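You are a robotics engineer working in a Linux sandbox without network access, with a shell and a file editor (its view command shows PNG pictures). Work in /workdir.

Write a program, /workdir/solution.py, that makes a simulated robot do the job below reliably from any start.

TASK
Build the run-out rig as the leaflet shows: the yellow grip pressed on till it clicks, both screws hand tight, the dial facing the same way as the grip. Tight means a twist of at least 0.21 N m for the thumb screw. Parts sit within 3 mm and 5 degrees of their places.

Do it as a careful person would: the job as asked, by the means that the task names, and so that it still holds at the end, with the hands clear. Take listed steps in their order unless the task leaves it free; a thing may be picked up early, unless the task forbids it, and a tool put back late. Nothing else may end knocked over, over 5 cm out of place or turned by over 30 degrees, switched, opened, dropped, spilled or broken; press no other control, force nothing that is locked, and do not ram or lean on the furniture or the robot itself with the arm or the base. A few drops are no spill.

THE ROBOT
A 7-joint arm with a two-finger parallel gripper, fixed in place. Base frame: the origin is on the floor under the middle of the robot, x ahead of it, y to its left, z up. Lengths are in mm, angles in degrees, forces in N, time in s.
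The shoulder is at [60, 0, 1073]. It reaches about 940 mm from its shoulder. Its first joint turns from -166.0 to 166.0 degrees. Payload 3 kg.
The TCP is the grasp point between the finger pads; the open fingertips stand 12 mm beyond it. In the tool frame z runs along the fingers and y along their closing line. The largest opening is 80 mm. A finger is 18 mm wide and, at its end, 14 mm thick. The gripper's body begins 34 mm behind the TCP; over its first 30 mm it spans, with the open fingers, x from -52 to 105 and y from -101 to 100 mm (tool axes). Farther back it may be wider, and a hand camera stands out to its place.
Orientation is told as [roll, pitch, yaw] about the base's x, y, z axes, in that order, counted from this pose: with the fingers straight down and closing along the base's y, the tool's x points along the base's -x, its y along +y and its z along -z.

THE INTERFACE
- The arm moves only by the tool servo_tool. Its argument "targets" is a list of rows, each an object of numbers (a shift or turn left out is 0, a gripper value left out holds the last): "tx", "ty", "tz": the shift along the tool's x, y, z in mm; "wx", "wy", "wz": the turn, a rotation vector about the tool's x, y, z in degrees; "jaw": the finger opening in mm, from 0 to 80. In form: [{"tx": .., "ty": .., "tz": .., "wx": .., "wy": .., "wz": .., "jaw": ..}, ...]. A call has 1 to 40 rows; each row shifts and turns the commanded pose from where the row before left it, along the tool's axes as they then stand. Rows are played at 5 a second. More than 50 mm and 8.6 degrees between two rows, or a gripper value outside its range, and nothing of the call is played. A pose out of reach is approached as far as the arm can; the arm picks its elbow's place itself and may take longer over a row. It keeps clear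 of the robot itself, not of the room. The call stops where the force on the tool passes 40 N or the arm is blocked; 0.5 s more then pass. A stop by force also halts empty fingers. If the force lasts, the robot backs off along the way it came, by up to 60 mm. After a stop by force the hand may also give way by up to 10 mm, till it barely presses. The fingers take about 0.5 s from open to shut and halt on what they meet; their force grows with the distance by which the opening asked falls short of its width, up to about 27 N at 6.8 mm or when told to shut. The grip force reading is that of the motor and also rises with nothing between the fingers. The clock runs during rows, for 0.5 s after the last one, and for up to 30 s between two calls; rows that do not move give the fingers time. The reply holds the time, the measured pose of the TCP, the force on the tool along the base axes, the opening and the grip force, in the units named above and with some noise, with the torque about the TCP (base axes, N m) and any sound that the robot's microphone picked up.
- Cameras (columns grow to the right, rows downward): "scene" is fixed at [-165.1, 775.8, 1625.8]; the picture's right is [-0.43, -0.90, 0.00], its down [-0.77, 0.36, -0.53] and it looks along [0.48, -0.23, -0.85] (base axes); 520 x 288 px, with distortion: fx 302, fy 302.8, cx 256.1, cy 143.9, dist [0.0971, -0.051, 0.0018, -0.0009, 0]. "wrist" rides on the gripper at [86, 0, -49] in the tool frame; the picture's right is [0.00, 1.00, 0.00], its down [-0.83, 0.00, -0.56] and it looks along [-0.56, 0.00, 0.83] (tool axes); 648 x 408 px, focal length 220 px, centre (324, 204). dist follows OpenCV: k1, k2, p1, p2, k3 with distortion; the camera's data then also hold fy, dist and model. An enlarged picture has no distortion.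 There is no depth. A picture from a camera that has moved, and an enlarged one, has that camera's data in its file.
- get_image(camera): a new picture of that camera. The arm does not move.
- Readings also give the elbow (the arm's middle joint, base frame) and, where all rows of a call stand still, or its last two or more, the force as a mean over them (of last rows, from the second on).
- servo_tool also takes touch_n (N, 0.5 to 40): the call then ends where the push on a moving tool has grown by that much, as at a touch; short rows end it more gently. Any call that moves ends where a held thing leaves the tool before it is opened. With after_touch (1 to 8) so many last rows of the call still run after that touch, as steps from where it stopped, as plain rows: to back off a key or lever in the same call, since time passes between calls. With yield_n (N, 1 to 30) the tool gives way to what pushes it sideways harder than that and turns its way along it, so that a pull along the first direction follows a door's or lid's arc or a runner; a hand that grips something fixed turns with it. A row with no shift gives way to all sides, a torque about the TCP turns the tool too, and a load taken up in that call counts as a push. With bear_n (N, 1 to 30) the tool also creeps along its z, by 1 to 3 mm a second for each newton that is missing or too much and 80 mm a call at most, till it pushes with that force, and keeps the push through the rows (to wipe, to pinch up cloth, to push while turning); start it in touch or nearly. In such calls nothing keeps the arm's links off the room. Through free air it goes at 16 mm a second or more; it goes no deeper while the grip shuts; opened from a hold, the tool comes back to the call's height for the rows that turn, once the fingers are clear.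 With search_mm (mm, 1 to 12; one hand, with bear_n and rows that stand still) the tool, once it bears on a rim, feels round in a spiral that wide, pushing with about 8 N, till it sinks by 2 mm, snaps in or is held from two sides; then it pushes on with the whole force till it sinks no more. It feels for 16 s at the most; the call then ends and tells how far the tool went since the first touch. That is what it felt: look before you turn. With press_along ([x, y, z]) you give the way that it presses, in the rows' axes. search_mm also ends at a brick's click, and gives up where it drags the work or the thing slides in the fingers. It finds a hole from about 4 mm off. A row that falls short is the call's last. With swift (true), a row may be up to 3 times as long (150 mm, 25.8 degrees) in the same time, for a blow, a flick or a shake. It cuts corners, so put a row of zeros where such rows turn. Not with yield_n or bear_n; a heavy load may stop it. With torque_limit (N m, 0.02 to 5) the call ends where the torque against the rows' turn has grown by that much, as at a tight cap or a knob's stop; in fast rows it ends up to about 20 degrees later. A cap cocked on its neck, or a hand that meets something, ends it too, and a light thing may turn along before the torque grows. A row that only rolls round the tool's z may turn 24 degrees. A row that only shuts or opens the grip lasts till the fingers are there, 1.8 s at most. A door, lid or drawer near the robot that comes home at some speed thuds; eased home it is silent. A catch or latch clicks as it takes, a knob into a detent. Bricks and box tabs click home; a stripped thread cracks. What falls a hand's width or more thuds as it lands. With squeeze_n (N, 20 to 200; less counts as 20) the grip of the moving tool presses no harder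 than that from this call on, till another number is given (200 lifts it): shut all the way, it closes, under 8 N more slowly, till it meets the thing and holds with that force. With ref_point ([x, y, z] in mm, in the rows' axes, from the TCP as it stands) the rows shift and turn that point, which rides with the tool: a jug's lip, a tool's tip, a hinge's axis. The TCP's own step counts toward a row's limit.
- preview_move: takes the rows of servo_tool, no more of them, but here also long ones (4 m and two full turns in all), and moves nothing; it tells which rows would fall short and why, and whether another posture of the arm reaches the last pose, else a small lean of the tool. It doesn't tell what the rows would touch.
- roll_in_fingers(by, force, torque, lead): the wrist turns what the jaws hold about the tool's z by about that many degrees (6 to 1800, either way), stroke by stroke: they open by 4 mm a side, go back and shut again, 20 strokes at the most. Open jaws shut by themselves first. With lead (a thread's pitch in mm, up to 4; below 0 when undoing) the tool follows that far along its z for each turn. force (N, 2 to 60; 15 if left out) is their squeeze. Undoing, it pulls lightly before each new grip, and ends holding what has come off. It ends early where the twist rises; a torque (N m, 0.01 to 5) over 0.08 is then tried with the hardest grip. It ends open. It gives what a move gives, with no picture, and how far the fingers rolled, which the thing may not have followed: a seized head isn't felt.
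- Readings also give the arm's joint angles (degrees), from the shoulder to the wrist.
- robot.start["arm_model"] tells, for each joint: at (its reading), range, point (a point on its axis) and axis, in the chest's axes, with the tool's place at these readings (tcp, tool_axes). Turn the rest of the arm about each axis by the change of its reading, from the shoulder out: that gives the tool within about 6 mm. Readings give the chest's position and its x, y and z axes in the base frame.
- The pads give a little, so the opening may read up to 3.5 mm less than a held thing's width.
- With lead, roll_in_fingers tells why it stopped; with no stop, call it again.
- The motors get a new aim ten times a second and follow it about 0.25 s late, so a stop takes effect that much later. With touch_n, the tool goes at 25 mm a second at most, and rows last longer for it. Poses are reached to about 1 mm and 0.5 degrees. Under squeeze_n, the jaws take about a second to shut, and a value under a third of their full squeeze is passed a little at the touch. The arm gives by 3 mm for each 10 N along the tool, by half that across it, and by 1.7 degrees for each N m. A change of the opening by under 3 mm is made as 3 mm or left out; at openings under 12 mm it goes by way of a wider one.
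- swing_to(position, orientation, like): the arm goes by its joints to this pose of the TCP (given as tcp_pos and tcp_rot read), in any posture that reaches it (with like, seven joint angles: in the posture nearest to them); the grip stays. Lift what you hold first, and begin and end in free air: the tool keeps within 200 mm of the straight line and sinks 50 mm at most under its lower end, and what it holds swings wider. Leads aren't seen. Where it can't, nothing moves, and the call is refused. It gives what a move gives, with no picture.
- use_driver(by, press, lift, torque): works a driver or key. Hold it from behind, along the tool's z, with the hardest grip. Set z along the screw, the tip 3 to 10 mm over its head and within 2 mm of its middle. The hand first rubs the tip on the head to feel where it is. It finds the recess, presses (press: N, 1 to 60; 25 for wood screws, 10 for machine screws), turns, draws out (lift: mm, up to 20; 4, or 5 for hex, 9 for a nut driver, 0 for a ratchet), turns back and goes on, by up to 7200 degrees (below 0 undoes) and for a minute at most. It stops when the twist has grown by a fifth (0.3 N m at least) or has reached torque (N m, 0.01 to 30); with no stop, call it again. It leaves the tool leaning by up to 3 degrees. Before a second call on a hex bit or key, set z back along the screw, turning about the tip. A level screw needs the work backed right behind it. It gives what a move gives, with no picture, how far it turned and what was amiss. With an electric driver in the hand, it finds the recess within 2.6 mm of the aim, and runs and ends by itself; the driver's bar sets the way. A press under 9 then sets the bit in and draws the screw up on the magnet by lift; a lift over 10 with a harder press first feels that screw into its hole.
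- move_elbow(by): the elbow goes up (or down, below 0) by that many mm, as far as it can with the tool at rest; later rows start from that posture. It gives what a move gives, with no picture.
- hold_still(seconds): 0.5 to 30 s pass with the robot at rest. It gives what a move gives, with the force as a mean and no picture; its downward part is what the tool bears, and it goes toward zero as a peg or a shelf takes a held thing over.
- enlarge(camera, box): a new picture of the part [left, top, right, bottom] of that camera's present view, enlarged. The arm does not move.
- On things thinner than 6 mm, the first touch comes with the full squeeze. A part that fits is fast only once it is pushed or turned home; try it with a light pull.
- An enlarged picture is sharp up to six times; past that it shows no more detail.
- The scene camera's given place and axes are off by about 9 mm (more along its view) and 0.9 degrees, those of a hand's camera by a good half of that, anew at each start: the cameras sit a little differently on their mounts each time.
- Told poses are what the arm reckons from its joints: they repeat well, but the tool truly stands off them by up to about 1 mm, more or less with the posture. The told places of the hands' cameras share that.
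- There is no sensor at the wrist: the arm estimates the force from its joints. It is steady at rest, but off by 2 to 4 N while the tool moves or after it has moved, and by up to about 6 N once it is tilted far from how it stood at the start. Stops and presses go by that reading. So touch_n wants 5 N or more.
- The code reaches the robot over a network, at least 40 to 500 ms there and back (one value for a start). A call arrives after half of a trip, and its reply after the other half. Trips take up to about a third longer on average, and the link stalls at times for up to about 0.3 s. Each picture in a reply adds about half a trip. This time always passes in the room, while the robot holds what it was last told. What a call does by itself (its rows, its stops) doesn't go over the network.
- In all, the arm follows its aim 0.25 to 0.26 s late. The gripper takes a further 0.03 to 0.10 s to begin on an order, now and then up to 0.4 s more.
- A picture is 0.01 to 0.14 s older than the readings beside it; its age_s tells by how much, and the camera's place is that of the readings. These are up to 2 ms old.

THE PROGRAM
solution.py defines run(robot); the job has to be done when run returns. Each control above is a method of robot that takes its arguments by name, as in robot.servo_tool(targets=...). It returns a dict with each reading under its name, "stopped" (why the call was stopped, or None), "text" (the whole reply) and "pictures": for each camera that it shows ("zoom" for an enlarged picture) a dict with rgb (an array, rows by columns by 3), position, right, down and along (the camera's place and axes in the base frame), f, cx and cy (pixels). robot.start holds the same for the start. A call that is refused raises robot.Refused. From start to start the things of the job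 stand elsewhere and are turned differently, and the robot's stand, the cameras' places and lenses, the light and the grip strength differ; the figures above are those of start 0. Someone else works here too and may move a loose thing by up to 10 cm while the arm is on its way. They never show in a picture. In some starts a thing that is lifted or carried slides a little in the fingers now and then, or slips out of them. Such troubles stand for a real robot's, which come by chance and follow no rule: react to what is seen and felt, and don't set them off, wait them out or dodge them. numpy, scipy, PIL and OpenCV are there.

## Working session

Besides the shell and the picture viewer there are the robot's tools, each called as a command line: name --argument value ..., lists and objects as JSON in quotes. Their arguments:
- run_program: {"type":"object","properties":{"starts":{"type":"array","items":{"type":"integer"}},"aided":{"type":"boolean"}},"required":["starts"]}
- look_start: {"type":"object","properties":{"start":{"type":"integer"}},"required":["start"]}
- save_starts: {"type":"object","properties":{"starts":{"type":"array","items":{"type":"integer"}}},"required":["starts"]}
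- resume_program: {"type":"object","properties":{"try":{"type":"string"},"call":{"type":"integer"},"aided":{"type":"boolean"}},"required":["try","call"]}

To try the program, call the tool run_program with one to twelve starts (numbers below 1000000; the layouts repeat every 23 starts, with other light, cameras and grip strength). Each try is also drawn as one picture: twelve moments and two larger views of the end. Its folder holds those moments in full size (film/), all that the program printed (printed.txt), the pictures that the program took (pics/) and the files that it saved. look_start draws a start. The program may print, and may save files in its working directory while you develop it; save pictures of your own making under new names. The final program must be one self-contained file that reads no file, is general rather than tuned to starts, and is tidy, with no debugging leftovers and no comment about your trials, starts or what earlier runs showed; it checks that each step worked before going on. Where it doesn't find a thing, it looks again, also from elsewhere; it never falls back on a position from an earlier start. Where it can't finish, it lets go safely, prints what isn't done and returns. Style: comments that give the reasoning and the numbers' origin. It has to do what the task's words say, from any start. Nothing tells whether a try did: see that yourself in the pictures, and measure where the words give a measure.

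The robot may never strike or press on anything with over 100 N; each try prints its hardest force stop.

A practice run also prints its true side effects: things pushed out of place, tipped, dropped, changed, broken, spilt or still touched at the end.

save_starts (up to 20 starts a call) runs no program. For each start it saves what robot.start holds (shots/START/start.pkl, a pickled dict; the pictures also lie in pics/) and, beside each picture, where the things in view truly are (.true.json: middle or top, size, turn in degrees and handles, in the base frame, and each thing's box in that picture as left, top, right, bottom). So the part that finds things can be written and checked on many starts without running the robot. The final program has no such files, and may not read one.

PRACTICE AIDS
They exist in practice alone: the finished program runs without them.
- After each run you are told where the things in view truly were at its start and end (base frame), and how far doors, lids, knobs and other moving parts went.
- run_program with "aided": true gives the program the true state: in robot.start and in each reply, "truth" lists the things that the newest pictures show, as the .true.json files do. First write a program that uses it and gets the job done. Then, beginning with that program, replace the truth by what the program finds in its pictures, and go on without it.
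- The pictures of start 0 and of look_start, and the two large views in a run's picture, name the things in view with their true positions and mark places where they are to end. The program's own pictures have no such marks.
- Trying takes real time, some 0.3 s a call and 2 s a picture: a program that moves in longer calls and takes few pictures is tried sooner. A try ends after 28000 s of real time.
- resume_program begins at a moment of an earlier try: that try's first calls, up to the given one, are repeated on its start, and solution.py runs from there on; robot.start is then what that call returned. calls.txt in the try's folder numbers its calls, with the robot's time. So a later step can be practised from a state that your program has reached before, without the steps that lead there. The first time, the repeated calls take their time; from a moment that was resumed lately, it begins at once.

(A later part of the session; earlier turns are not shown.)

```bash
cd /workdir && sed -n 80,152p src/b_shape.py; grep calibrate runs/025_*/log.txt | cut -c1-90
```

```text
        return self

    @cached_property
    def corners(self):
        return np.vstack([s[2] for s in self.solids])

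    @cached_property
    def middle(self):
        return (self.corners.min(0) + self.corners.max(0)) / 2

    @cached_property
    def radius(self):
        return np.linalg.norm(self.corners - self.middle, axis=1).max()

    @cached_property
    def core(self):
        """The middle of the bulkiest solid."""
        return max((s[2] for s in self.solids), key=lambda c: np.ptp(c, axis=0).prod()).mean(0)

    def skin(self, gap):
        """Points on the solids' surfaces, about gap mm apart."""
        out = []
        for _, _, corners in self.solids:
            low, high = np.split(corners, 2)
            counts = np.ceil(np.linalg.norm(np.roll(low, -1, 0) - low, axis=1) / gap).astype(int)
            rim = np.vstack([np.linspace(a, b, n, endpoint=False) for a, b, n in zip(low, np.roll(low, -1, 0), counts)])
            rise, middle = high[0] - low[0], low.mean(0)
            out += [rim + s * rise for s in np.linspace(0, 1, int(np.ceil(np.linalg.norm(rise) / gap)) + 1)]
            for s in np.arange(0, 1, gap / np.linalg.norm(rim - middle, axis=1).min()):
                out += [middle + s * (rim - middle) + end for end in (0, rise)]
        points = np.vstack(out)
        return points[np.unique(np.round(points / (0.5 * gap)), axis=0, return_index=True)[1]]

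    def hides(self, points, eye, grow):
        """Which points are out of sight from eye (both in this shape's frame)."""
        hidden = np.zeros(len(points), bool)
        ray = unit(points - eye)
        if not (np.linalg.norm(np.cross(ray, self.middle - eye), axis=1) < self.radius + 1).any():
            return hidden
        for normals, offsets, _ in self.solids:
            depth = offsets + grow - points @ normals.T
            rate = (eye - points) @ normals.T
            rate[np.abs(rate) < 1e-9] = 1e-9
            t = depth / rate
            enter = np.where(rate < 0, t, 0).max(1)
            leave = np.where(rate > 0, t, 1).min(1)
            hidden |= enter < leave
        return hidden

    def edges_from(self, eye):
        """Points and tangents of the edges and outlines seen from eye (in this shape's frame)."""
        # A rounded edge shows at its crest, unless it forms the outline: then at its side.
        rounding = np.linalg.norm(self.bulges, axis=1, keepdims=True)
        side = unit(np.cross(self.tangents, eye - self.points))
        lean = (side * unit(self.bulges)).sum(1, keepdims=True)
        shown = np.where(np.abs(lean) > 0.7, rounding * side * np.sign(lean), self.bulges)
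        points, tangents = [self.points + shown], [self.tangents]
        for a, b, radius in self.rods:
            axis = unit(b - a)
            out = (eye - a) - axis * ((eye - a) @ axis)
            k = radius / max(np.linalg.norm(out), 1e-6)
            if k < 0.9:
                n = max(2, int(np.linalg.norm(b - a) / 1.5))
                along = a + (np.arange(n)[:, None] + 1) / (n + 1) * (b - a)
                for sign in (1, -1):
                    touch = k * unit(out) + sign * np.sqrt(1 - k * k) * np.cross(axis, unit(out))
                    points.append(along + radius * touch)
                    tangents.append(np.tile(axis, (n, 1)))
        points, tangents = np.vstack(points), np.vstack(tangents)
        seen = ~self.hides(points, eye, -0.25 - 0.3 * rounding.max(initial=0))
        return points[seen], tangents[seen]
runs/025_start33/log.txt:[28]   calibrate [-0.5  4.8  3.9  0.3  0.4  0. ] cpu 6.9
runs/025_start37/log.txt:[27]   calibrate [ 0.5 -0.8 -6.5 -0.1 -0.4 -0.4] cpu 7.2
runs/025_start38/log.txt:[70]   calibrate [ -0.5   2.4 -14.1  -0.1   0.2   0. ] cpu 6.4
runs/025_start39/log.txt:[28]   calibrate [-2.8  2.5 -1.3  0.1  0.3 -0.5] cpu 6.8
```

```bash
cd /workdir; wc -l src/*.py; ls dev runs | head -100
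```

```text
   105 src/a_geom.py
   150 src/b_shape.py
   166 src/c_parts.py
   197 src/d_view.py
   229 src/e_scene.py
   130 src/f_reach.py
   179 src/g_plan.py
   163 src/h_arm.py
   156 src/i_find.py
   474 src/j_job.py
  1949 total
dev:
build.py
det.py
drops.py
fits.py
h0.py
h1.py
h2.py
h3.py
h4.py
h5.py
lg.sh
lib0.py
log.py
mont.py
plan.py
scenes
sub.py
tools.py

runs:
002_start1
003_start0
004_start3
005_start3
007_start14
008_start3
008_start9
009_start3
010_start0
010_start1
010_start2
010_start26
010_start32
010_start4
010_start5
010_start6
010_start7
010_start8
011_start10
011_start11
011_start12
011_start13
011_start14
011_start15
011_start16
011_start17
012_start5
013_start5
014_start5
015_start5
016_start5
017_start5
018_start5
019_start5
020_start5
021_start0
021_start1
021_start10
021_start11
021_start2
021_start3
021_start4
021_start5
021_start6
021_start7
021_start8
021_start9
022_start0
022_start1
022_start7
022_start9
023_start1
023_start13
023_start7
023_start8
024_start13
024_start31
024_start35
024_start46
025_start33
025_start37
025_start38
025_start39
```

```bash
cd /workdir; cat src/a_geom.py src/b_shape.py src/c_parts.py
```

```text
"""Builds the run-out rig in the leaflet's order.

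Every part is found with the wrist camera by fitting its edge model to pictures, is
measured again in the fingers, and is checked in its seat before the next one is fetched.
Poses are 4x4 matrices in the robot's base frame; lengths are in mm, angles in degrees.
"""
import itertools
from collections import Counter
from contextlib import contextmanager, suppress
from functools import cached_property, partial

import cv2
import numpy as np
from scipy.optimize import least_squares
from scipy.spatial.transform import Rotation

X, Y, Z = np.eye(3)


# ---------------------------------------------------------------- geometry

def unit(v):
    v = np.asarray(v, float)
    return v / np.maximum(np.linalg.norm(v, axis=-1, keepdims=True), 1e-9)


def shift(x=0.0, y=0.0, z=0.0):
    T = np.eye(4)
    T[:3, 3] = x, y, z
    return T


def turn(axis, degrees):
    T = np.eye(4)
    T[:3, :3] = cv2.Rodrigues(np.radians(degrees) * np.asarray(axis, float))[0]
    return T


def frame(x, y, z, origin=(0, 0, 0)):
    T = np.eye(4)
    T[:3] = np.stack([x, y, z, origin], 1)
    return T


def inv(T):
    out = np.eye(4)
    out[:3, :3] = T[:3, :3].T
    out[:3, 3] = -T[:3, :3].T @ T[:3, 3]
    return out


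def carry(T, points):
    return np.asarray(points, float) @ T[:3, :3].T + T[:3, 3]


def carry_all(poses, points):
    """The points as each pose carries them."""
    rows = poses[:, :3].reshape(-1, 4).astype(np.float32) @ np.c_[points, np.ones(len(points))].T.astype(np.float32)
    return rows.reshape(len(poses), 3, len(points)).transpose(0, 2, 1)


def rotvec(T):
    return Rotation.from_matrix(T[:3, :3]).as_rotvec(degrees=True)


def from_six(d):
    """The pose that is shifted by d[:3] and turned by the rotation vector d[3:]."""
    return shift(*d[:3]) @ turn(d[3:], 1.0)


def to_six(T):
    return np.r_[T[:3, 3], rotvec(T)]


def near(A, B, mm, degrees):
    d = to_six(inv(A) @ B)
    return np.linalg.norm(d[:3]) < mm and np.linalg.norm(d[3:]) < degrees


def about(point, T):
    """The motion T, carried out about a point instead of the origin."""
    return shift(*point) @ T @ shift(*-np.asarray(point, float))


def angle(a, b):
    return np.degrees(np.arccos(np.clip(unit(a) @ unit(b), -1, 1)))


def heading(v):
    return np.degrees(np.arctan2(v[1], v[0]))


def swing_onto(a, b):
    """The least turn that lays direction a on direction b."""
    axis = np.cross(a, b)
    if np.linalg.norm(axis) < 1e-9:
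        axis = np.cross(a, X if abs(a[0]) < 0.9 else Y)
    return turn(unit(axis), angle(a, b))


def between(A, B, s):
    """The pose a fraction s of the straight way from A to B."""
    T = A @ turn(rotvec(inv(A) @ B), s)
    T[:3, 3] = (1 - s) * A[:3, 3] + s * B[:3, 3]
    return T


# ---------------------------------------------------------------- part models

class Shape:
    """A rigid thing: sharp edges and round outlines to fit, convex solids to hide and to hit."""

    def __init__(self, name):
        self.name = name
        self.points, self.tangents = np.zeros((0, 3)), np.zeros((0, 3))
        self.bulges = np.zeros((0, 3))      # from a rounded edge's core line out to its crest
        self.rods = []      # (middle of one end, middle of the other, radius)
        self.solids = []    # (outward normals, offsets, corners)

    def _add(self, points, tangents, at, bulge=(0, 0, 0)):
        self.points = np.vstack([self.points, carry(at, points)])
        self.tangents = np.vstack([self.tangents, tangents @ at[:3, :3].T])
        self.bulges = np.vstack([self.bulges, np.tile(at[:3, :3] @ bulge, (len(points), 1))])

    def line(self, a, b, at=np.eye(4), gap=1.5, bulge=(0, 0, 0)):
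        a, b = np.array(a, float), np.array(b, float)
        n = max(2, int(np.linalg.norm(b - a) / gap))
        s = (np.arange(n)[:, None] + 1) / (n + 1)
        self._add(a + s * (b - a), np.tile(unit(b - a), (n, 1)), at, bulge)
        return self

    def ring(self, radius, z, at=np.eye(4), gap=1.5):
        a = np.linspace(0, 2 * np.pi, max(12, int(2 * np.pi * radius / gap)), endpoint=False)
        c, s = np.cos(a), np.sin(a)
        self._add(np.c_[radius * c, radius * s, z + 0 * a], np.c_[-s, c, 0 * a], at)
        return self

    def contains(self, points, margin):
        """Which points lie inside the shape grown by a margin."""
        return np.any([(points @ n.T < o + margin).all(1) for n, o, _ in self.solids], 0)

    def solid(self, outline, z0, z1, at=np.eye(4)):
        """A convex prism over an anticlockwise outline."""
        p = np.array(outline, float)
        side = unit((np.roll(p, -1, 0) - p) @ [[0, -1], [1, 0]])
        normals = np.vstack([np.c_[side, 0 * side[:, 0]], -Z, Z]) @ at[:3, :3].T
        offsets = np.r_[(side * p).sum(1), -z0, z1] + normals @ at[:3, 3]
        corners = np.vstack([np.c_[p, np.full(len(p), z)] for z in (z0, z1)])
        self.solids.append((normals, offsets, carry(at, corners)))
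        return self

    def wire(self, outline, z0, z1, at=np.eye(4), gap=1.5):
        """The edges of a prism."""
        for a, b in zip(outline, outline[1:] + outline[:1]):
            self.line((*a, z0), (*b, z0), at, gap).line((*a, z1), (*b, z1), at, gap)
            self.line((*a, z0), (*a, z1), at, gap)
        return self

    def block(self, xs, ys, zs, at=np.eye(4)):
        """A box that hides and collides but has no edges to fit."""
        (x0, x1), (y0, y1) = sorted(xs), sorted(ys)
        return self.solid([(x1, y1), (x0, y1), (x0, y0), (x1, y0)], *zs, at)

    def box(self, x, y, z0, z1, rounding, gap=1.5):
        """A box about the z axis, with rounded edges."""
        core = np.array([x, y, z1 - z0]) / 2 - rounding
        for k in range(3):
            for signs in itertools.product((1, -1), repeat=2):
                out, along = np.insert(signs, k, 0), np.eye(3)[k]
                self.line((out - along) * core, (out + along) * core, shift(z=(z0 + z1) / 2), gap,
                          rounding * unit(out))
        return self.block((-x / 2, x / 2), (-y / 2, y / 2), (z0, z1))

    def rod(self, radius, z0, z1, at=np.eye(4), rims=(0, 0), gap=1.5):
        """A cylinder; rims gives each end's chamfer, or None where no edge shows."""
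        a = np.linspace(0, 2 * np.pi, 16, endpoint=False)
        lo, hi = (0 if c is None else c for c in rims)
        self.solid(radius * np.c_[np.cos(a), np.sin(a)], z0, z1, at)
        self.rods.append((carry(at, Z * (z0 + lo)), carry(at, Z * (z1 - hi)), radius))
        for chamfer, z, inward in ((rims[0], z0, 1), (rims[1], z1, -1)):
            if chamfer is not None:
                self.ring(radius, z + inward * chamfer, at, gap)
            if chamfer:
                self.ring(radius - chamfer, z, at, gap)
        return self

    @cached_property
    def corners(self):
        return np.vstack([s[2] for s in self.solids])

    @cached_property
    def middle(self):
        return (self.corners.min(0) + self.corners.max(0)) / 2

    @cached_property
    def radius(self):
        return np.linalg.norm(self.corners - self.middle, axis=1).max()

    @cached_property
    def core(self):
        """The middle of the bulkiest solid."""
        return max((s[2] for s in self.solids), key=lambda c: np.ptp(c, axis=0).prod()).mean(0)

    def skin(self, gap):
        """Points on the solids' surfaces, about gap mm apart."""
        out = []
        for _, _, corners in self.solids:
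            low, high = np.split(corners, 2)
            counts = np.ceil(np.linalg.norm(np.roll(low, -1, 0) - low, axis=1) / gap).astype(int)
            rim = np.vstack([np.linspace(a, b, n, endpoint=False) for a, b, n in zip(low, np.roll(low, -1, 0), counts)])
            rise, middle = high[0] - low[0], low.mean(0)
            out += [rim + s * rise for s in np.linspace(0, 1, int(np.ceil(np.linalg.norm(rise) / gap)) + 1)]
            for s in np.arange(0, 1, gap / np.linalg.norm(rim - middle, axis=1).min()):
                out += [middle + s * (rim - middle) + end for end in (0, rise)]
        points = np.vstack(out)
        return points[np.unique(np.round(points / (0.5 * gap)), axis=0, return_index=True)[1]]

    def hides(self, points, eye, grow):
        """Which points are out of sight from eye (both in this shape's frame)."""
        hidden = np.zeros(len(points), bool)
        ray = unit(points - eye)
        if not (np.linalg.norm(np.cross(ray, self.middle - eye), axis=1) < self.radius + 1).any():
            return hidden
        for normals, offsets, _ in self.solids:
            depth = offsets + grow - points @ normals.T
            rate = (eye - points) @ normals.T
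            rate[np.abs(rate) < 1e-9] = 1e-9
            t = depth / rate
            enter = np.where(rate < 0, t, 0).max(1)
            leave = np.where(rate > 0, t, 1).min(1)
            hidden |= enter < leave
        return hidden

    def edges_from(self, eye):
        """Points and tangents of the edges and outlines seen from eye (in this shape's frame)."""
        # A rounded edge shows at its crest, unless it forms the outline: then at its side.
        rounding = np.linalg.norm(self.bulges, axis=1, keepdims=True)
        side = unit(np.cross(self.tangents, eye - self.points))
        lean = (side * unit(self.bulges)).sum(1, keepdims=True)
        shown = np.where(np.abs(lean) > 0.7, rounding * side * np.sign(lean), self.bulges)
        points, tangents = [self.points + shown], [self.tangents]
        for a, b, radius in self.rods:
            axis = unit(b - a)
            out = (eye - a) - axis * ((eye - a) @ axis)
            k = radius / max(np.linalg.norm(out), 1e-6)
            if k < 0.9:
                n = max(2, int(np.linalg.norm(b - a) / 1.5))
                along = a + (np.arange(n)[:, None] + 1) / (n + 1) * (b - a)
                for sign in (1, -1):
                    touch = k * unit(out) + sign * np.sqrt(1 - k * k) * np.cross(axis, unit(out))
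                    points.append(along + radius * touch)
                    tangents.append(np.tile(axis, (n, 1)))
        points, tangents = np.vstack(points), np.vstack(tangents)
        seen = ~self.hides(points, eye, -0.25 - 0.3 * rounding.max(initial=0))
        return points[seen], tangents[seen]


# ---------------------------------------------------------------- the kit

# Sizes were measured in calibrated close-ups of the parts.
TABLE = 740.0
PLATE = 20.0                    # top of the base plate above the table
POST_X, POST_Y = 55.0, -5.0     # the pillars' counterbores; the rig's front is the base's -y
VEE_Y, STOP_Y = (31.0, -41.0), 61.0
BAR_HOLE = -75.0                # along the white block
FACING_FRONT = frame(X, Z, -Y)  # lays a part's z axis along -y
SPARE = 1.0                     # penalty of a hold that serves to move a part but not to fit it


class Kind(Shape):
    """A sort of part.

    It looks the same after a turn by `period` degrees about its z axis (0: round). rests are
    the ways it can lie on a level surface, the usual one first. holds are the places for the
    fingers: (middle of the touch, closing line, width, penalty).
    """

    def __init__(self, name, colour, period):
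        super().__init__(name)
        self.colour, self.period, self.rests, self.holds = colour, period, [], []

    @cached_property
    def bulk(self):
        """Forty points spread through the part, drawn in from its surface."""
        points = np.random.default_rng(0).uniform(self.corners.min(0), self.corners.max(0), (20000, 3))
        return points[self.contains(points, -1)][:40]

    @cached_property
    def grasps(self):
        """Tool poses in the part's frame, with their widths and penalties."""
        out = []
        for point, line, width, penalty in self.holds:
            ahead = unit(np.cross(line, X if line is Y else Y))
            # Of a round part's two mirrored grasps one is the other, spun by half a turn.
            sides = (1,) if not self.period and line is not Z else (1, -1)
            for tilt, side in itertools.product(range(0, 360, 9), sides):
                z = carry(turn(line, tilt), ahead)
                tool = frame(np.cross(side * line, z), side * line, z, point)
                # Nearer the fingertips the hold is weaker, but they clear what the part rests on.
                for dx, dz in ((0, 0), (0, 3.5), (0, 6), (4, 3.5), (-4, 3.5)):
                    out.append((tool @ shift(-dx, 0, -dz), width, penalty + 0.011 * dz ** 2 + 0.05 * abs(dx)))
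        return tuple(np.array(a) for a in zip(*out))

    def twins(self, T, step=15):
        """The poses in which the part looks as it does at T."""
        return np.array([T @ turn(Z, a) for a in range(0, 360, self.period or step)])

    def lies(self, *turns):
        for T in turns:
            x, y, _ = carry(T, self.middle)
            self.rests.append(shift(-x, -y, -carry(T, self.corners)[:, 2].min()) @ T)
        return self

    def held(self, line, width, penalty, *points):
        self.holds += [(np.array(p, float), line, width, penalty) for p in points]
        return self


def make_base():
    kind = Kind("base", "slate", 360).box(150, 150, 2, PLATE, 1, gap=3).block((-70, 70), (-70, 70), (0, 2))
    for x in (-POST_X, POST_X):
        kind.ring(10.2, PLATE, shift(x, POST_Y)).ring(9.2, PLATE - 0.3, shift(x, POST_Y))
    for (x, y), side in itertools.product([(12, VEE_Y[0]), (12, VEE_Y[1]), (8, STOP_Y)], (1, -1)):
        kind.rod(3, PLATE, 29, shift(side * x, y), rims=(0, 1.3))
    return kind.lies(UP)


def make_holder(name, colour, height, holes):
    kind = Kind(name, colour, 360).box(200, 56, 0, height, 1, gap=2)
    for x, radius in holes:
        kind.ring(radius, height, shift(x))
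    return kind.held(Y, 56, 0, *((x, 0, height - 10) for x in (0, -35, 35))).lies(UP)


def make_leaflet():
    board = shift(y=-96.5, z=2) @ turn(X, 60)
    kind = Kind("leaflet", "white", 360).block((-210, 210), (0, 302), (-3, 0), board)
    corners = [(-210, 0, 0), (210, 0, 0), (210, 302, 0), (-210, 302, 0)]
    for a, b in zip(corners, corners[1:] + corners[:1]):
        kind.line(a, b, board, gap=5)
    kind.core = carry(board, (0, 20, 0))    # often only its foot is in view
    return kind.block((-210, 210), (-92, 96.5), (0, 2)).lies(UP)


def make_vee():
    kind = Kind("vee block", "steel", 180)
    kind.wire([(-20, 0), (20, 0), (20, 33), (15, 33), (0, 18), (-15, 33), (-20, 33)], -11, 11, FACING_FRONT)
    for half in (UP, turn(Z, 180)):
        kind.solid([(0, 0), (20, 0), (20, 33), (15, 33), (0, 18)], -11, 11, half @ FACING_FRONT)
        kind.ring(3.6, 0, half @ shift(12))
    kind.held(X, 40, 0, (0, 0, 19)).held(Y, 22, 0.3, (0, 0, 14)).held(X, 40, SPARE, (0, 5, 26), (0, 5, 7))
    return kind.lies(UP, turn(X, 90), turn(Y, 90), OVER)


def make_stop():
    kind = Kind("end stop", "red", 180).box(30, 16, 0, 38, 1)
    for x in (-8, 8):       # only the holes tell which way up it is, so they are sampled closely
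        kind.ring(3.6, 0, shift(x), gap=0.6)
    kind.held(X, 30, 0, (0, 0, 24)).held(Y, 16, 0.3, (0, 0, 24))
    kind.held(X, 30, SPARE, (0, 3, 31), (0, 3, 7)).held(Y, 16, SPARE, (8, 0, 31), (8, 0, 7))
    return kind.lies(UP, turn(X, 90), turn(Y, 90), OVER)


def make_bar():
    kind = Kind("test bar", "steel", 0).rod(6, 0, 134, rims=(0.8, 0.5)).rod(4, 134, 148, rims=(None, 1.2))
    kind.held(Y, 12, 0, (0, 0, 64)).held(Y, 12, 0.3, (0, 0, 72), (0, 0, 54))
    return kind.lies(turn(Y, 90))


def make_grip():
    kind = Kind("grip", "yellow", 0).rod(15.2, 0, 18, rims=(1.2, 1.2)).ring(4.5, 0, gap=0.5)
    kind.held(Y, 30, 0, (0, 0, 9)).held(Y, 30, 0.2, (0, 0, 13))
    return kind.lies(UP, OVER, turn(Y, 90))


def make_pillar():
    kind = Kind("pillar", "blue", 0).rod(9, 0, 52, rims=(1, 0.5)).rod(6, 52, 59, rims=(0, 1)).ring(3.8, 59)
    kind.held(Y, 18, 0, (0, 0, 40)).held(Y, 18, SPARE, (0, 0, 15)).held(Z, 59, SPARE, (0, 0, 29.5))
    return kind.lies(UP, turn(Y, 90), OVER)


def make_bridge():
    kind = Kind("bridge", "black", 180).box(140, 26, 0, 12, 0.8, gap=2)
    for (x, radius), z in itertools.product([(-POST_X, 7.1), (0, 8.1), (POST_X, 7.1)], (0, 12)):
        kind.ring(radius, z, shift(x))
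    kind.held(Y, 26, 0, (0, 0, 8)).held(Y, 26, 0.8, (22, 0, 8), (-22, 0, 8)).held(Z, 12, 0.5, (20, 0, 6))
    return kind.lies(UP, turn(X, 90))


def make_screw():
    kind = Kind("thumb screw", "steel", 0).rod(2.9, 0, 69, rims=(1.2, 0)).ring(2.9, 15).rod(9.45, 69, 77)
    kind.rod(13.9, 77, 90, rims=(0, 1.5))
    kind.held(Y, 28, 0, (0, 0, 83.5)).held(Y, 6, SPARE, (0, 0, 55)).held(Z, 21, SPARE, (9, 0, 79.5), (-9, 0, 79.5))
    return kind.lies(turn(Y, 81.8), OVER)


def make_bush():
    kind = Kind("bush", "brass", 0).rod(7, 0, 11, rims=(0.8, 0)).rod(11, 11, 23, rims=(0.8, 0.8))
    kind.ring(5.7, 23).ring(4.1, 22.4).ring(4.1, 0)
    kind.held(Y, 22, 0, (0, 0, 18)).held(Y, 14, SPARE, (0, 0, 3))
    return kind.lies(UP, OVER, turn(Y, 90))


def make_dial():
    body = shift(z=71) @ FACING_FRONT
    kind = Kind("dial", "white", 360).rod(2, 0, 14, rims=(0.8, None)).rod(4, 14, 37, rims=(0.8, 0))
    kind.rod(7.5, 37, 46, rims=(0, None)).rod(4, 96, 106, rims=(None, 0.5))
    kind.rod(28, 4.5, 9.5, body, rims=(0, None)).ring(25.3, 10, body).rod(26.7, -10, 4.5, body, rims=(0, None))
    kind.held(X, 56, 0, (0, -4, 71)).held(X, 56, 0.6, (0, 1, 71)).held(Y, 20, 0.5, (0, 0, 80))
    for slant in (-50, -25, 25, 50):
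        kind.held(carry(turn(Y, slant), X), 56, SPARE, (0, -4, 71))
    return kind.lies(turn(X, -90), turn(X, 90))


UP, OVER = np.eye(4), turn(X, 180)
BASE, LEAFLET = make_base(), make_leaflet()
WHITE_BLOCK = make_holder("white block", "white", 30, [(BAR_HOLE, 7), (-20, 10), (30, 10), (78, 8)])
BLACK_BLOCK = make_holder("black block", "black", 42, [(-75, 4), (-10, 4), (65, 5)])
HOLDERS = WHITE_BLOCK, BLACK_BLOCK
VEE, STOP, BAR, GRIP, PILLAR = make_vee(), make_stop(), make_bar(), make_grip(), make_pillar()
BRIDGE, SCREW, BUSH, DIAL = make_bridge(), make_screw(), make_bush(), make_dial()
```

```bash
cd /workdir; cat src/d_view.py
```

```text
# ---------------------------------------------------------------- pictures and model fitting

# Ranges of the three tones (brightness, green, red against blue), counted from the table's.
COLOURS = {"table": ((-0.9, 0.5), (-0.07, 0.07), (-0.07, 0.07)),
           "slate": ((-0.8, 0.5), (-0.32, -0.14), (-0.2, -0.025)),
           "black": ((-2.0, -0.05), (-0.32, -0.14), (-0.025, 0.1)),
           "white": ((0.25, 2.0), (-0.32, -0.12), (0.03, 0.22)),
           "steel": ((-1.0, 2.0), (-0.32, -0.07), (-0.03, 0.14)),
           "red": ((-2.0, 1.0), (-1.5, -0.5), (0.5, 2.0)),
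           "blue": ((-2.0, 1.0), (-0.6, 0.1), (-2.0, -0.35)),
           "yellow": ((-0.5, 1.0), (0.28, 1.0), (0.8, 2.2)),
           "brass": ((-1.6, 0.4), (-0.1, 0.36), (0.35, 1.35))}


class View:
    """One picture with its camera; blockers are (shape, pose) pairs that may hide things in it."""

    def __init__(self, picture, mount_fix=np.eye(4), blockers=()):
        self.rgb = np.asarray(picture["rgb"], np.uint8)
        axes = np.stack([picture["right"], picture["down"], picture["along"]], 1)
        self.told = frame(*Rotation.from_matrix(axes).as_matrix().T, picture["position"])
        self.pose = self.told @ mount_fix
        self.f = float(picture["f"])
        self.centre = np.array([picture["cx"], picture["cy"]], float) - 0.5
        self.size = np.array(self.rgb.shape[1::-1])
        self.blockers = list(blockers)
        # Logarithms make contrast independent of the light; the two colour channels keep the
        # edges of steel that mirrors the table's brightness.
        r, g, b = cv2.split(np.log(cv2.GaussianBlur(self.rgb.astype(np.float32), (0, 0), 0.9) + 16))
        self.tones = cv2.merge([(r + g + b) / 3, 1.5 * (g - (r + b) / 2), r - b])
        self.maps = {}

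    @property
    def eye(self):
        return self.pose[:3, 3]

    def project(self, points):
        p = carry(inv(self.pose), points)
        return self.centre + self.f * p[..., :2] / np.maximum(p[..., 2:], 1.0)

    def on_level(self, pixels, z):
        """Where the rays through these pixels meet the level plane at height z."""
        p = (np.asarray(pixels, float) - self.centre) / self.f
        ray = np.concatenate([p, np.ones_like(p[..., :1])], -1) @ self.pose[:3, :3].T
        return self.eye + ray * (z - self.eye[2]) / np.minimum(ray[..., 2:], -1e-3)

    def inside(self, pixels, margin=2):
        return ((pixels >= margin) & (pixels < self.size - 1 - margin)).all(-1)

    def unhidden(self, points, blockers=()):
        seen = self.inside(self.project(points))
        for shape, T in [*self.blockers, *blockers]:
            back = inv(T)
            seen &= ~shape.hides(carry(back, points), carry(back, self.eye), 0.8)
        return seen

    def edges(self, shape, T, blockers=()):
        """The shape's visible edge points at pose T, their pixels and their normals in the picture."""
        points, tangents = shape.edges_from(carry(inv(T), self.eye))
        points, tangents = carry(T, points), tangents @ T[:3, :3].T
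        pixels = self.project(points)
        along = self.project(points + 0.1 * tangents) - pixels
        scale = self.f / np.linalg.norm(points - self.eye, axis=1)
        keep = self.unhidden(points, blockers) & (np.linalg.norm(along, axis=1) > 0.025 * scale)
        return points[keep], pixels[keep], unit(along[keep]) @ [[0, 1], [-1, 0]]

    def sample(self, image, pixels, *layer):
        u, v = np.moveaxis(np.clip(pixels + 0.5, 0, self.size - 1).astype(int), -1, 0)
        return image[(*layer, v, u)]

    def coloured(self, colour, table, blur=1):
        """The share of pixels round each one that have a colour, judged against the table's tones."""
        if (colour, blur) not in self.maps:
            low, high = np.transpose(COLOURS[colour]) + table
            self.maps[colour, blur] = cv2.blur(cv2.inRange(self.tones, low, high), (blur, blur))
        return self.maps[colour, blur]

    def directed(self, spread):
        """For eight directions, how clearly an edge of that normal passes within spread pixels."""
        if spread not in self.maps:
            du, dv = (cv2.Sobel(self.tones, cv2.CV_32F, i, 1 - i, scale=1 / 8) for i in (1, 0))
            uu, uv, vv = (cv2.transform(a, np.ones((1, 3))) for a in (du * du, du * dv, dv * dv))
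            slope = np.sqrt(uu + vv) + 1e-6
            clear = np.clip((slope - 0.01) / 0.03, 0, 1)
            disc = cv2.getStructuringElement(cv2.MORPH_ELLIPSE, (2 * spread + 1,) * 2)
            layers = [((uu - vv) * np.cos(a) + 2 * uv * np.sin(a)) / slope ** 2 for a in np.arange(8) * np.pi / 4]
            self.maps[spread] = np.stack([cv2.dilate((255 * clear * np.clip(a, 0, 1) ** 2).astype(np.uint8), disc)
                                          for a in layers])
        return self.maps[spread]

    def steps(self, pixels, normals, reach):
        """Offset along each normal of the likeliest edge within reach pixels, and the contrast across and along it."""
        k = np.arange(-int(reach) - 3, int(reach) + 4)
        lines = [(pixels + side * normals @ [[0, 1], [-1, 0]])[:, None] + k[:, None] * normals[:, None]
                 for side in (-1.5, 0, 1.5)]
        lines = [cv2.remap(self.tones, at.astype(np.float32), None, cv2.INTER_LINEAR, borderMode=cv2.BORDER_REPLICATE)
                 for at in lines]
        profile, drift = sum(lines) / 3, (lines[2] - lines[0]) / 3
        drift = np.linalg.norm(drift[:, 1:-3] + drift[:, 2:-2] + drift[:, 3:-1], axis=2) / 3
        slope = np.linalg.norm(profile[:, 2:] - profile[:, :-2], axis=2) / 2
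        left, here, right, k = slope[:, :-2], slope[:, 1:-1], slope[:, 2:], k[2:-2]
        merit = np.where((here >= left) & (here > right), here / (here + 0.03), 0)
        best = (merit * np.exp(-(k / reach) ** 2)).argmax(1)
        i = np.arange(len(best)), best
        bend = np.minimum(left[i] - 2 * here[i] + right[i], -1e-6)
        return k[best] + np.clip((left[i] - right[i]) / (2 * bend), -1, 1), here[i] * (merit[i] > 0), drift[i]


# Right fits have a proof of 0.45 (bare steel) to 0.85, wrong ones seldom more than 0.35.
SURE, FAIR = 0.47, 0.36


class Fit:
    """A fitted pose. Of the model's visible edges, support is the share that lies on some edge in
    the pictures, and proof the share that lies on one which also runs the same way."""

    def __init__(self, pose, hits, count, information):
        self.pose, self.count, self.information = pose, count, information
        self.support, self.proof = hits / (count + 20)
        self.evidence = hits[1] - 0.4 * count       # grows with each edge that shows, falls with each that doesn't


def fit(shape, T, views, doubt, reach=3.0, blockers=(), axes=np.eye(4), pivot=None, start=None):
    """Fits the shape's edges to the views, from up to reach mm off.

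    doubt holds the standard deviations of T: three shifts along and three turns about the
    given axes, at the pivot (the shape's middle if none is given).
    """
    pivot = carry(T, shape.middle) if pivot is None else pivot
    local = frame(*axes[:3, :3].T, pivot)
    d = np.zeros(6) if start is None else to_six(inv(local) @ start @ inv(T) @ local)
    prior = np.diag(1 / np.square(np.asarray(doubt, float)))
    now, information, hits, count = T, prior, np.zeros(2), 0
    for span in np.geomspace(reach, min(reach, 0.4), 8):
        moved = local @ from_six(d)
        now = moved @ inv(local) @ T
        rows, gaps, weights, widths, hits, count = [], [], [], [], np.zeros(2), 0
        for view in views:
            points, pixels, normals = view.edges(shape, now, blockers)
            if len(points) < 6:
                continue
            p = carry(inv(view.pose), points)
            scale = view.f / p[:, 2]                        # pixels per mm
            window = max(2.5, span * np.median(scale))
            offset, contrast, drift = view.steps(pixels, normals, window)
            push = np.c_[normals, -(normals * p[:, :2]).sum(1) / p[:, 2]]
            push = push @ view.pose[:3, :3].T @ local[:3, :3]
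            lever = (points - moved[:3, 3]) @ local[:3, :3]
            rows.append(np.c_[push, np.radians(np.cross(lever, push))])
            gaps.append(offset / scale)
            # Neighbouring samples share their errors (bevels, highlights), so each one counts
            # as good to only 0.6 mm and a pixel.
            clear = np.clip((contrast - 0.006) / 0.012, 0, 1)
            weights.append(clear / (0.36 + 1 / scale ** 2))
            widths.append(window / scale)
            aligned = np.clip((contrast - 2 * drift - 0.004) / 0.01, 0, 1)
            hits += np.array([clear, aligned]) @ (np.abs(offset) < np.maximum(1.5, 0.5 * scale))
            count += len(points)
        if not rows:
            break
        J, gap, weight, width = (np.concatenate(a) for a in (rows, gaps, weights, widths))
        step = np.zeros(6)
        for _ in range(4):
            w = weight / (1 + ((gap - J @ step) / (0.4 * width)) ** 2) ** 2
            information = J.T @ (J * w[:, None]) + prior
            step = np.linalg.solve(information, J.T @ (w * gap) - prior @ d)
        d = d + step
        now = local @ from_six(d) @ inv(local) @ T
    return Fit(now, hits, count, information)


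def solve_mount(views, fits, shape):
    """The wrist camera's mounting error and the shape's pose, from its fits in single views.

    The thing stands flat on the table, and the mount is off by about 5 mm and 0.5 degrees.
    """
    slack = np.diag(np.square([0.25] * 3 + [0.03] * 3))     # what the arm's own reckoning adds
    roots = [np.linalg.cholesky(np.linalg.inv(np.linalg.inv(f.information) + slack)).T for f in fits]
    first = fits[0].pose

    def unpack(x):
        at = first[:3, 3] + [x[6], x[7], 0]
        return from_six(x[:6]), shift(at[0], at[1], TABLE + x[8]) @ turn(Z, heading(first[:3, 0]) + x[9])

    def misfit(x):
        fix, T = unpack(x)
        out = [x[:3] / 5.0, x[3:6] / 0.6, [x[8] / 0.7]]
        for view, found, root in zip(views, fits, roots):
            seen = view.pose @ inv(view.told @ fix) @ T
            local = shift(*carry(found.pose, shape.middle))
            out.append(root @ to_six(inv(local) @ seen @ inv(found.pose) @ local))
        return np.concatenate(out)

    best = least_squares(misfit, np.zeros(10), loss="soft_l1", f_scale=2.0, diff_step=None)
    return (*unpack(best.x), np.abs(best.fun[7:]).reshape(-1, 6).max(1))
```

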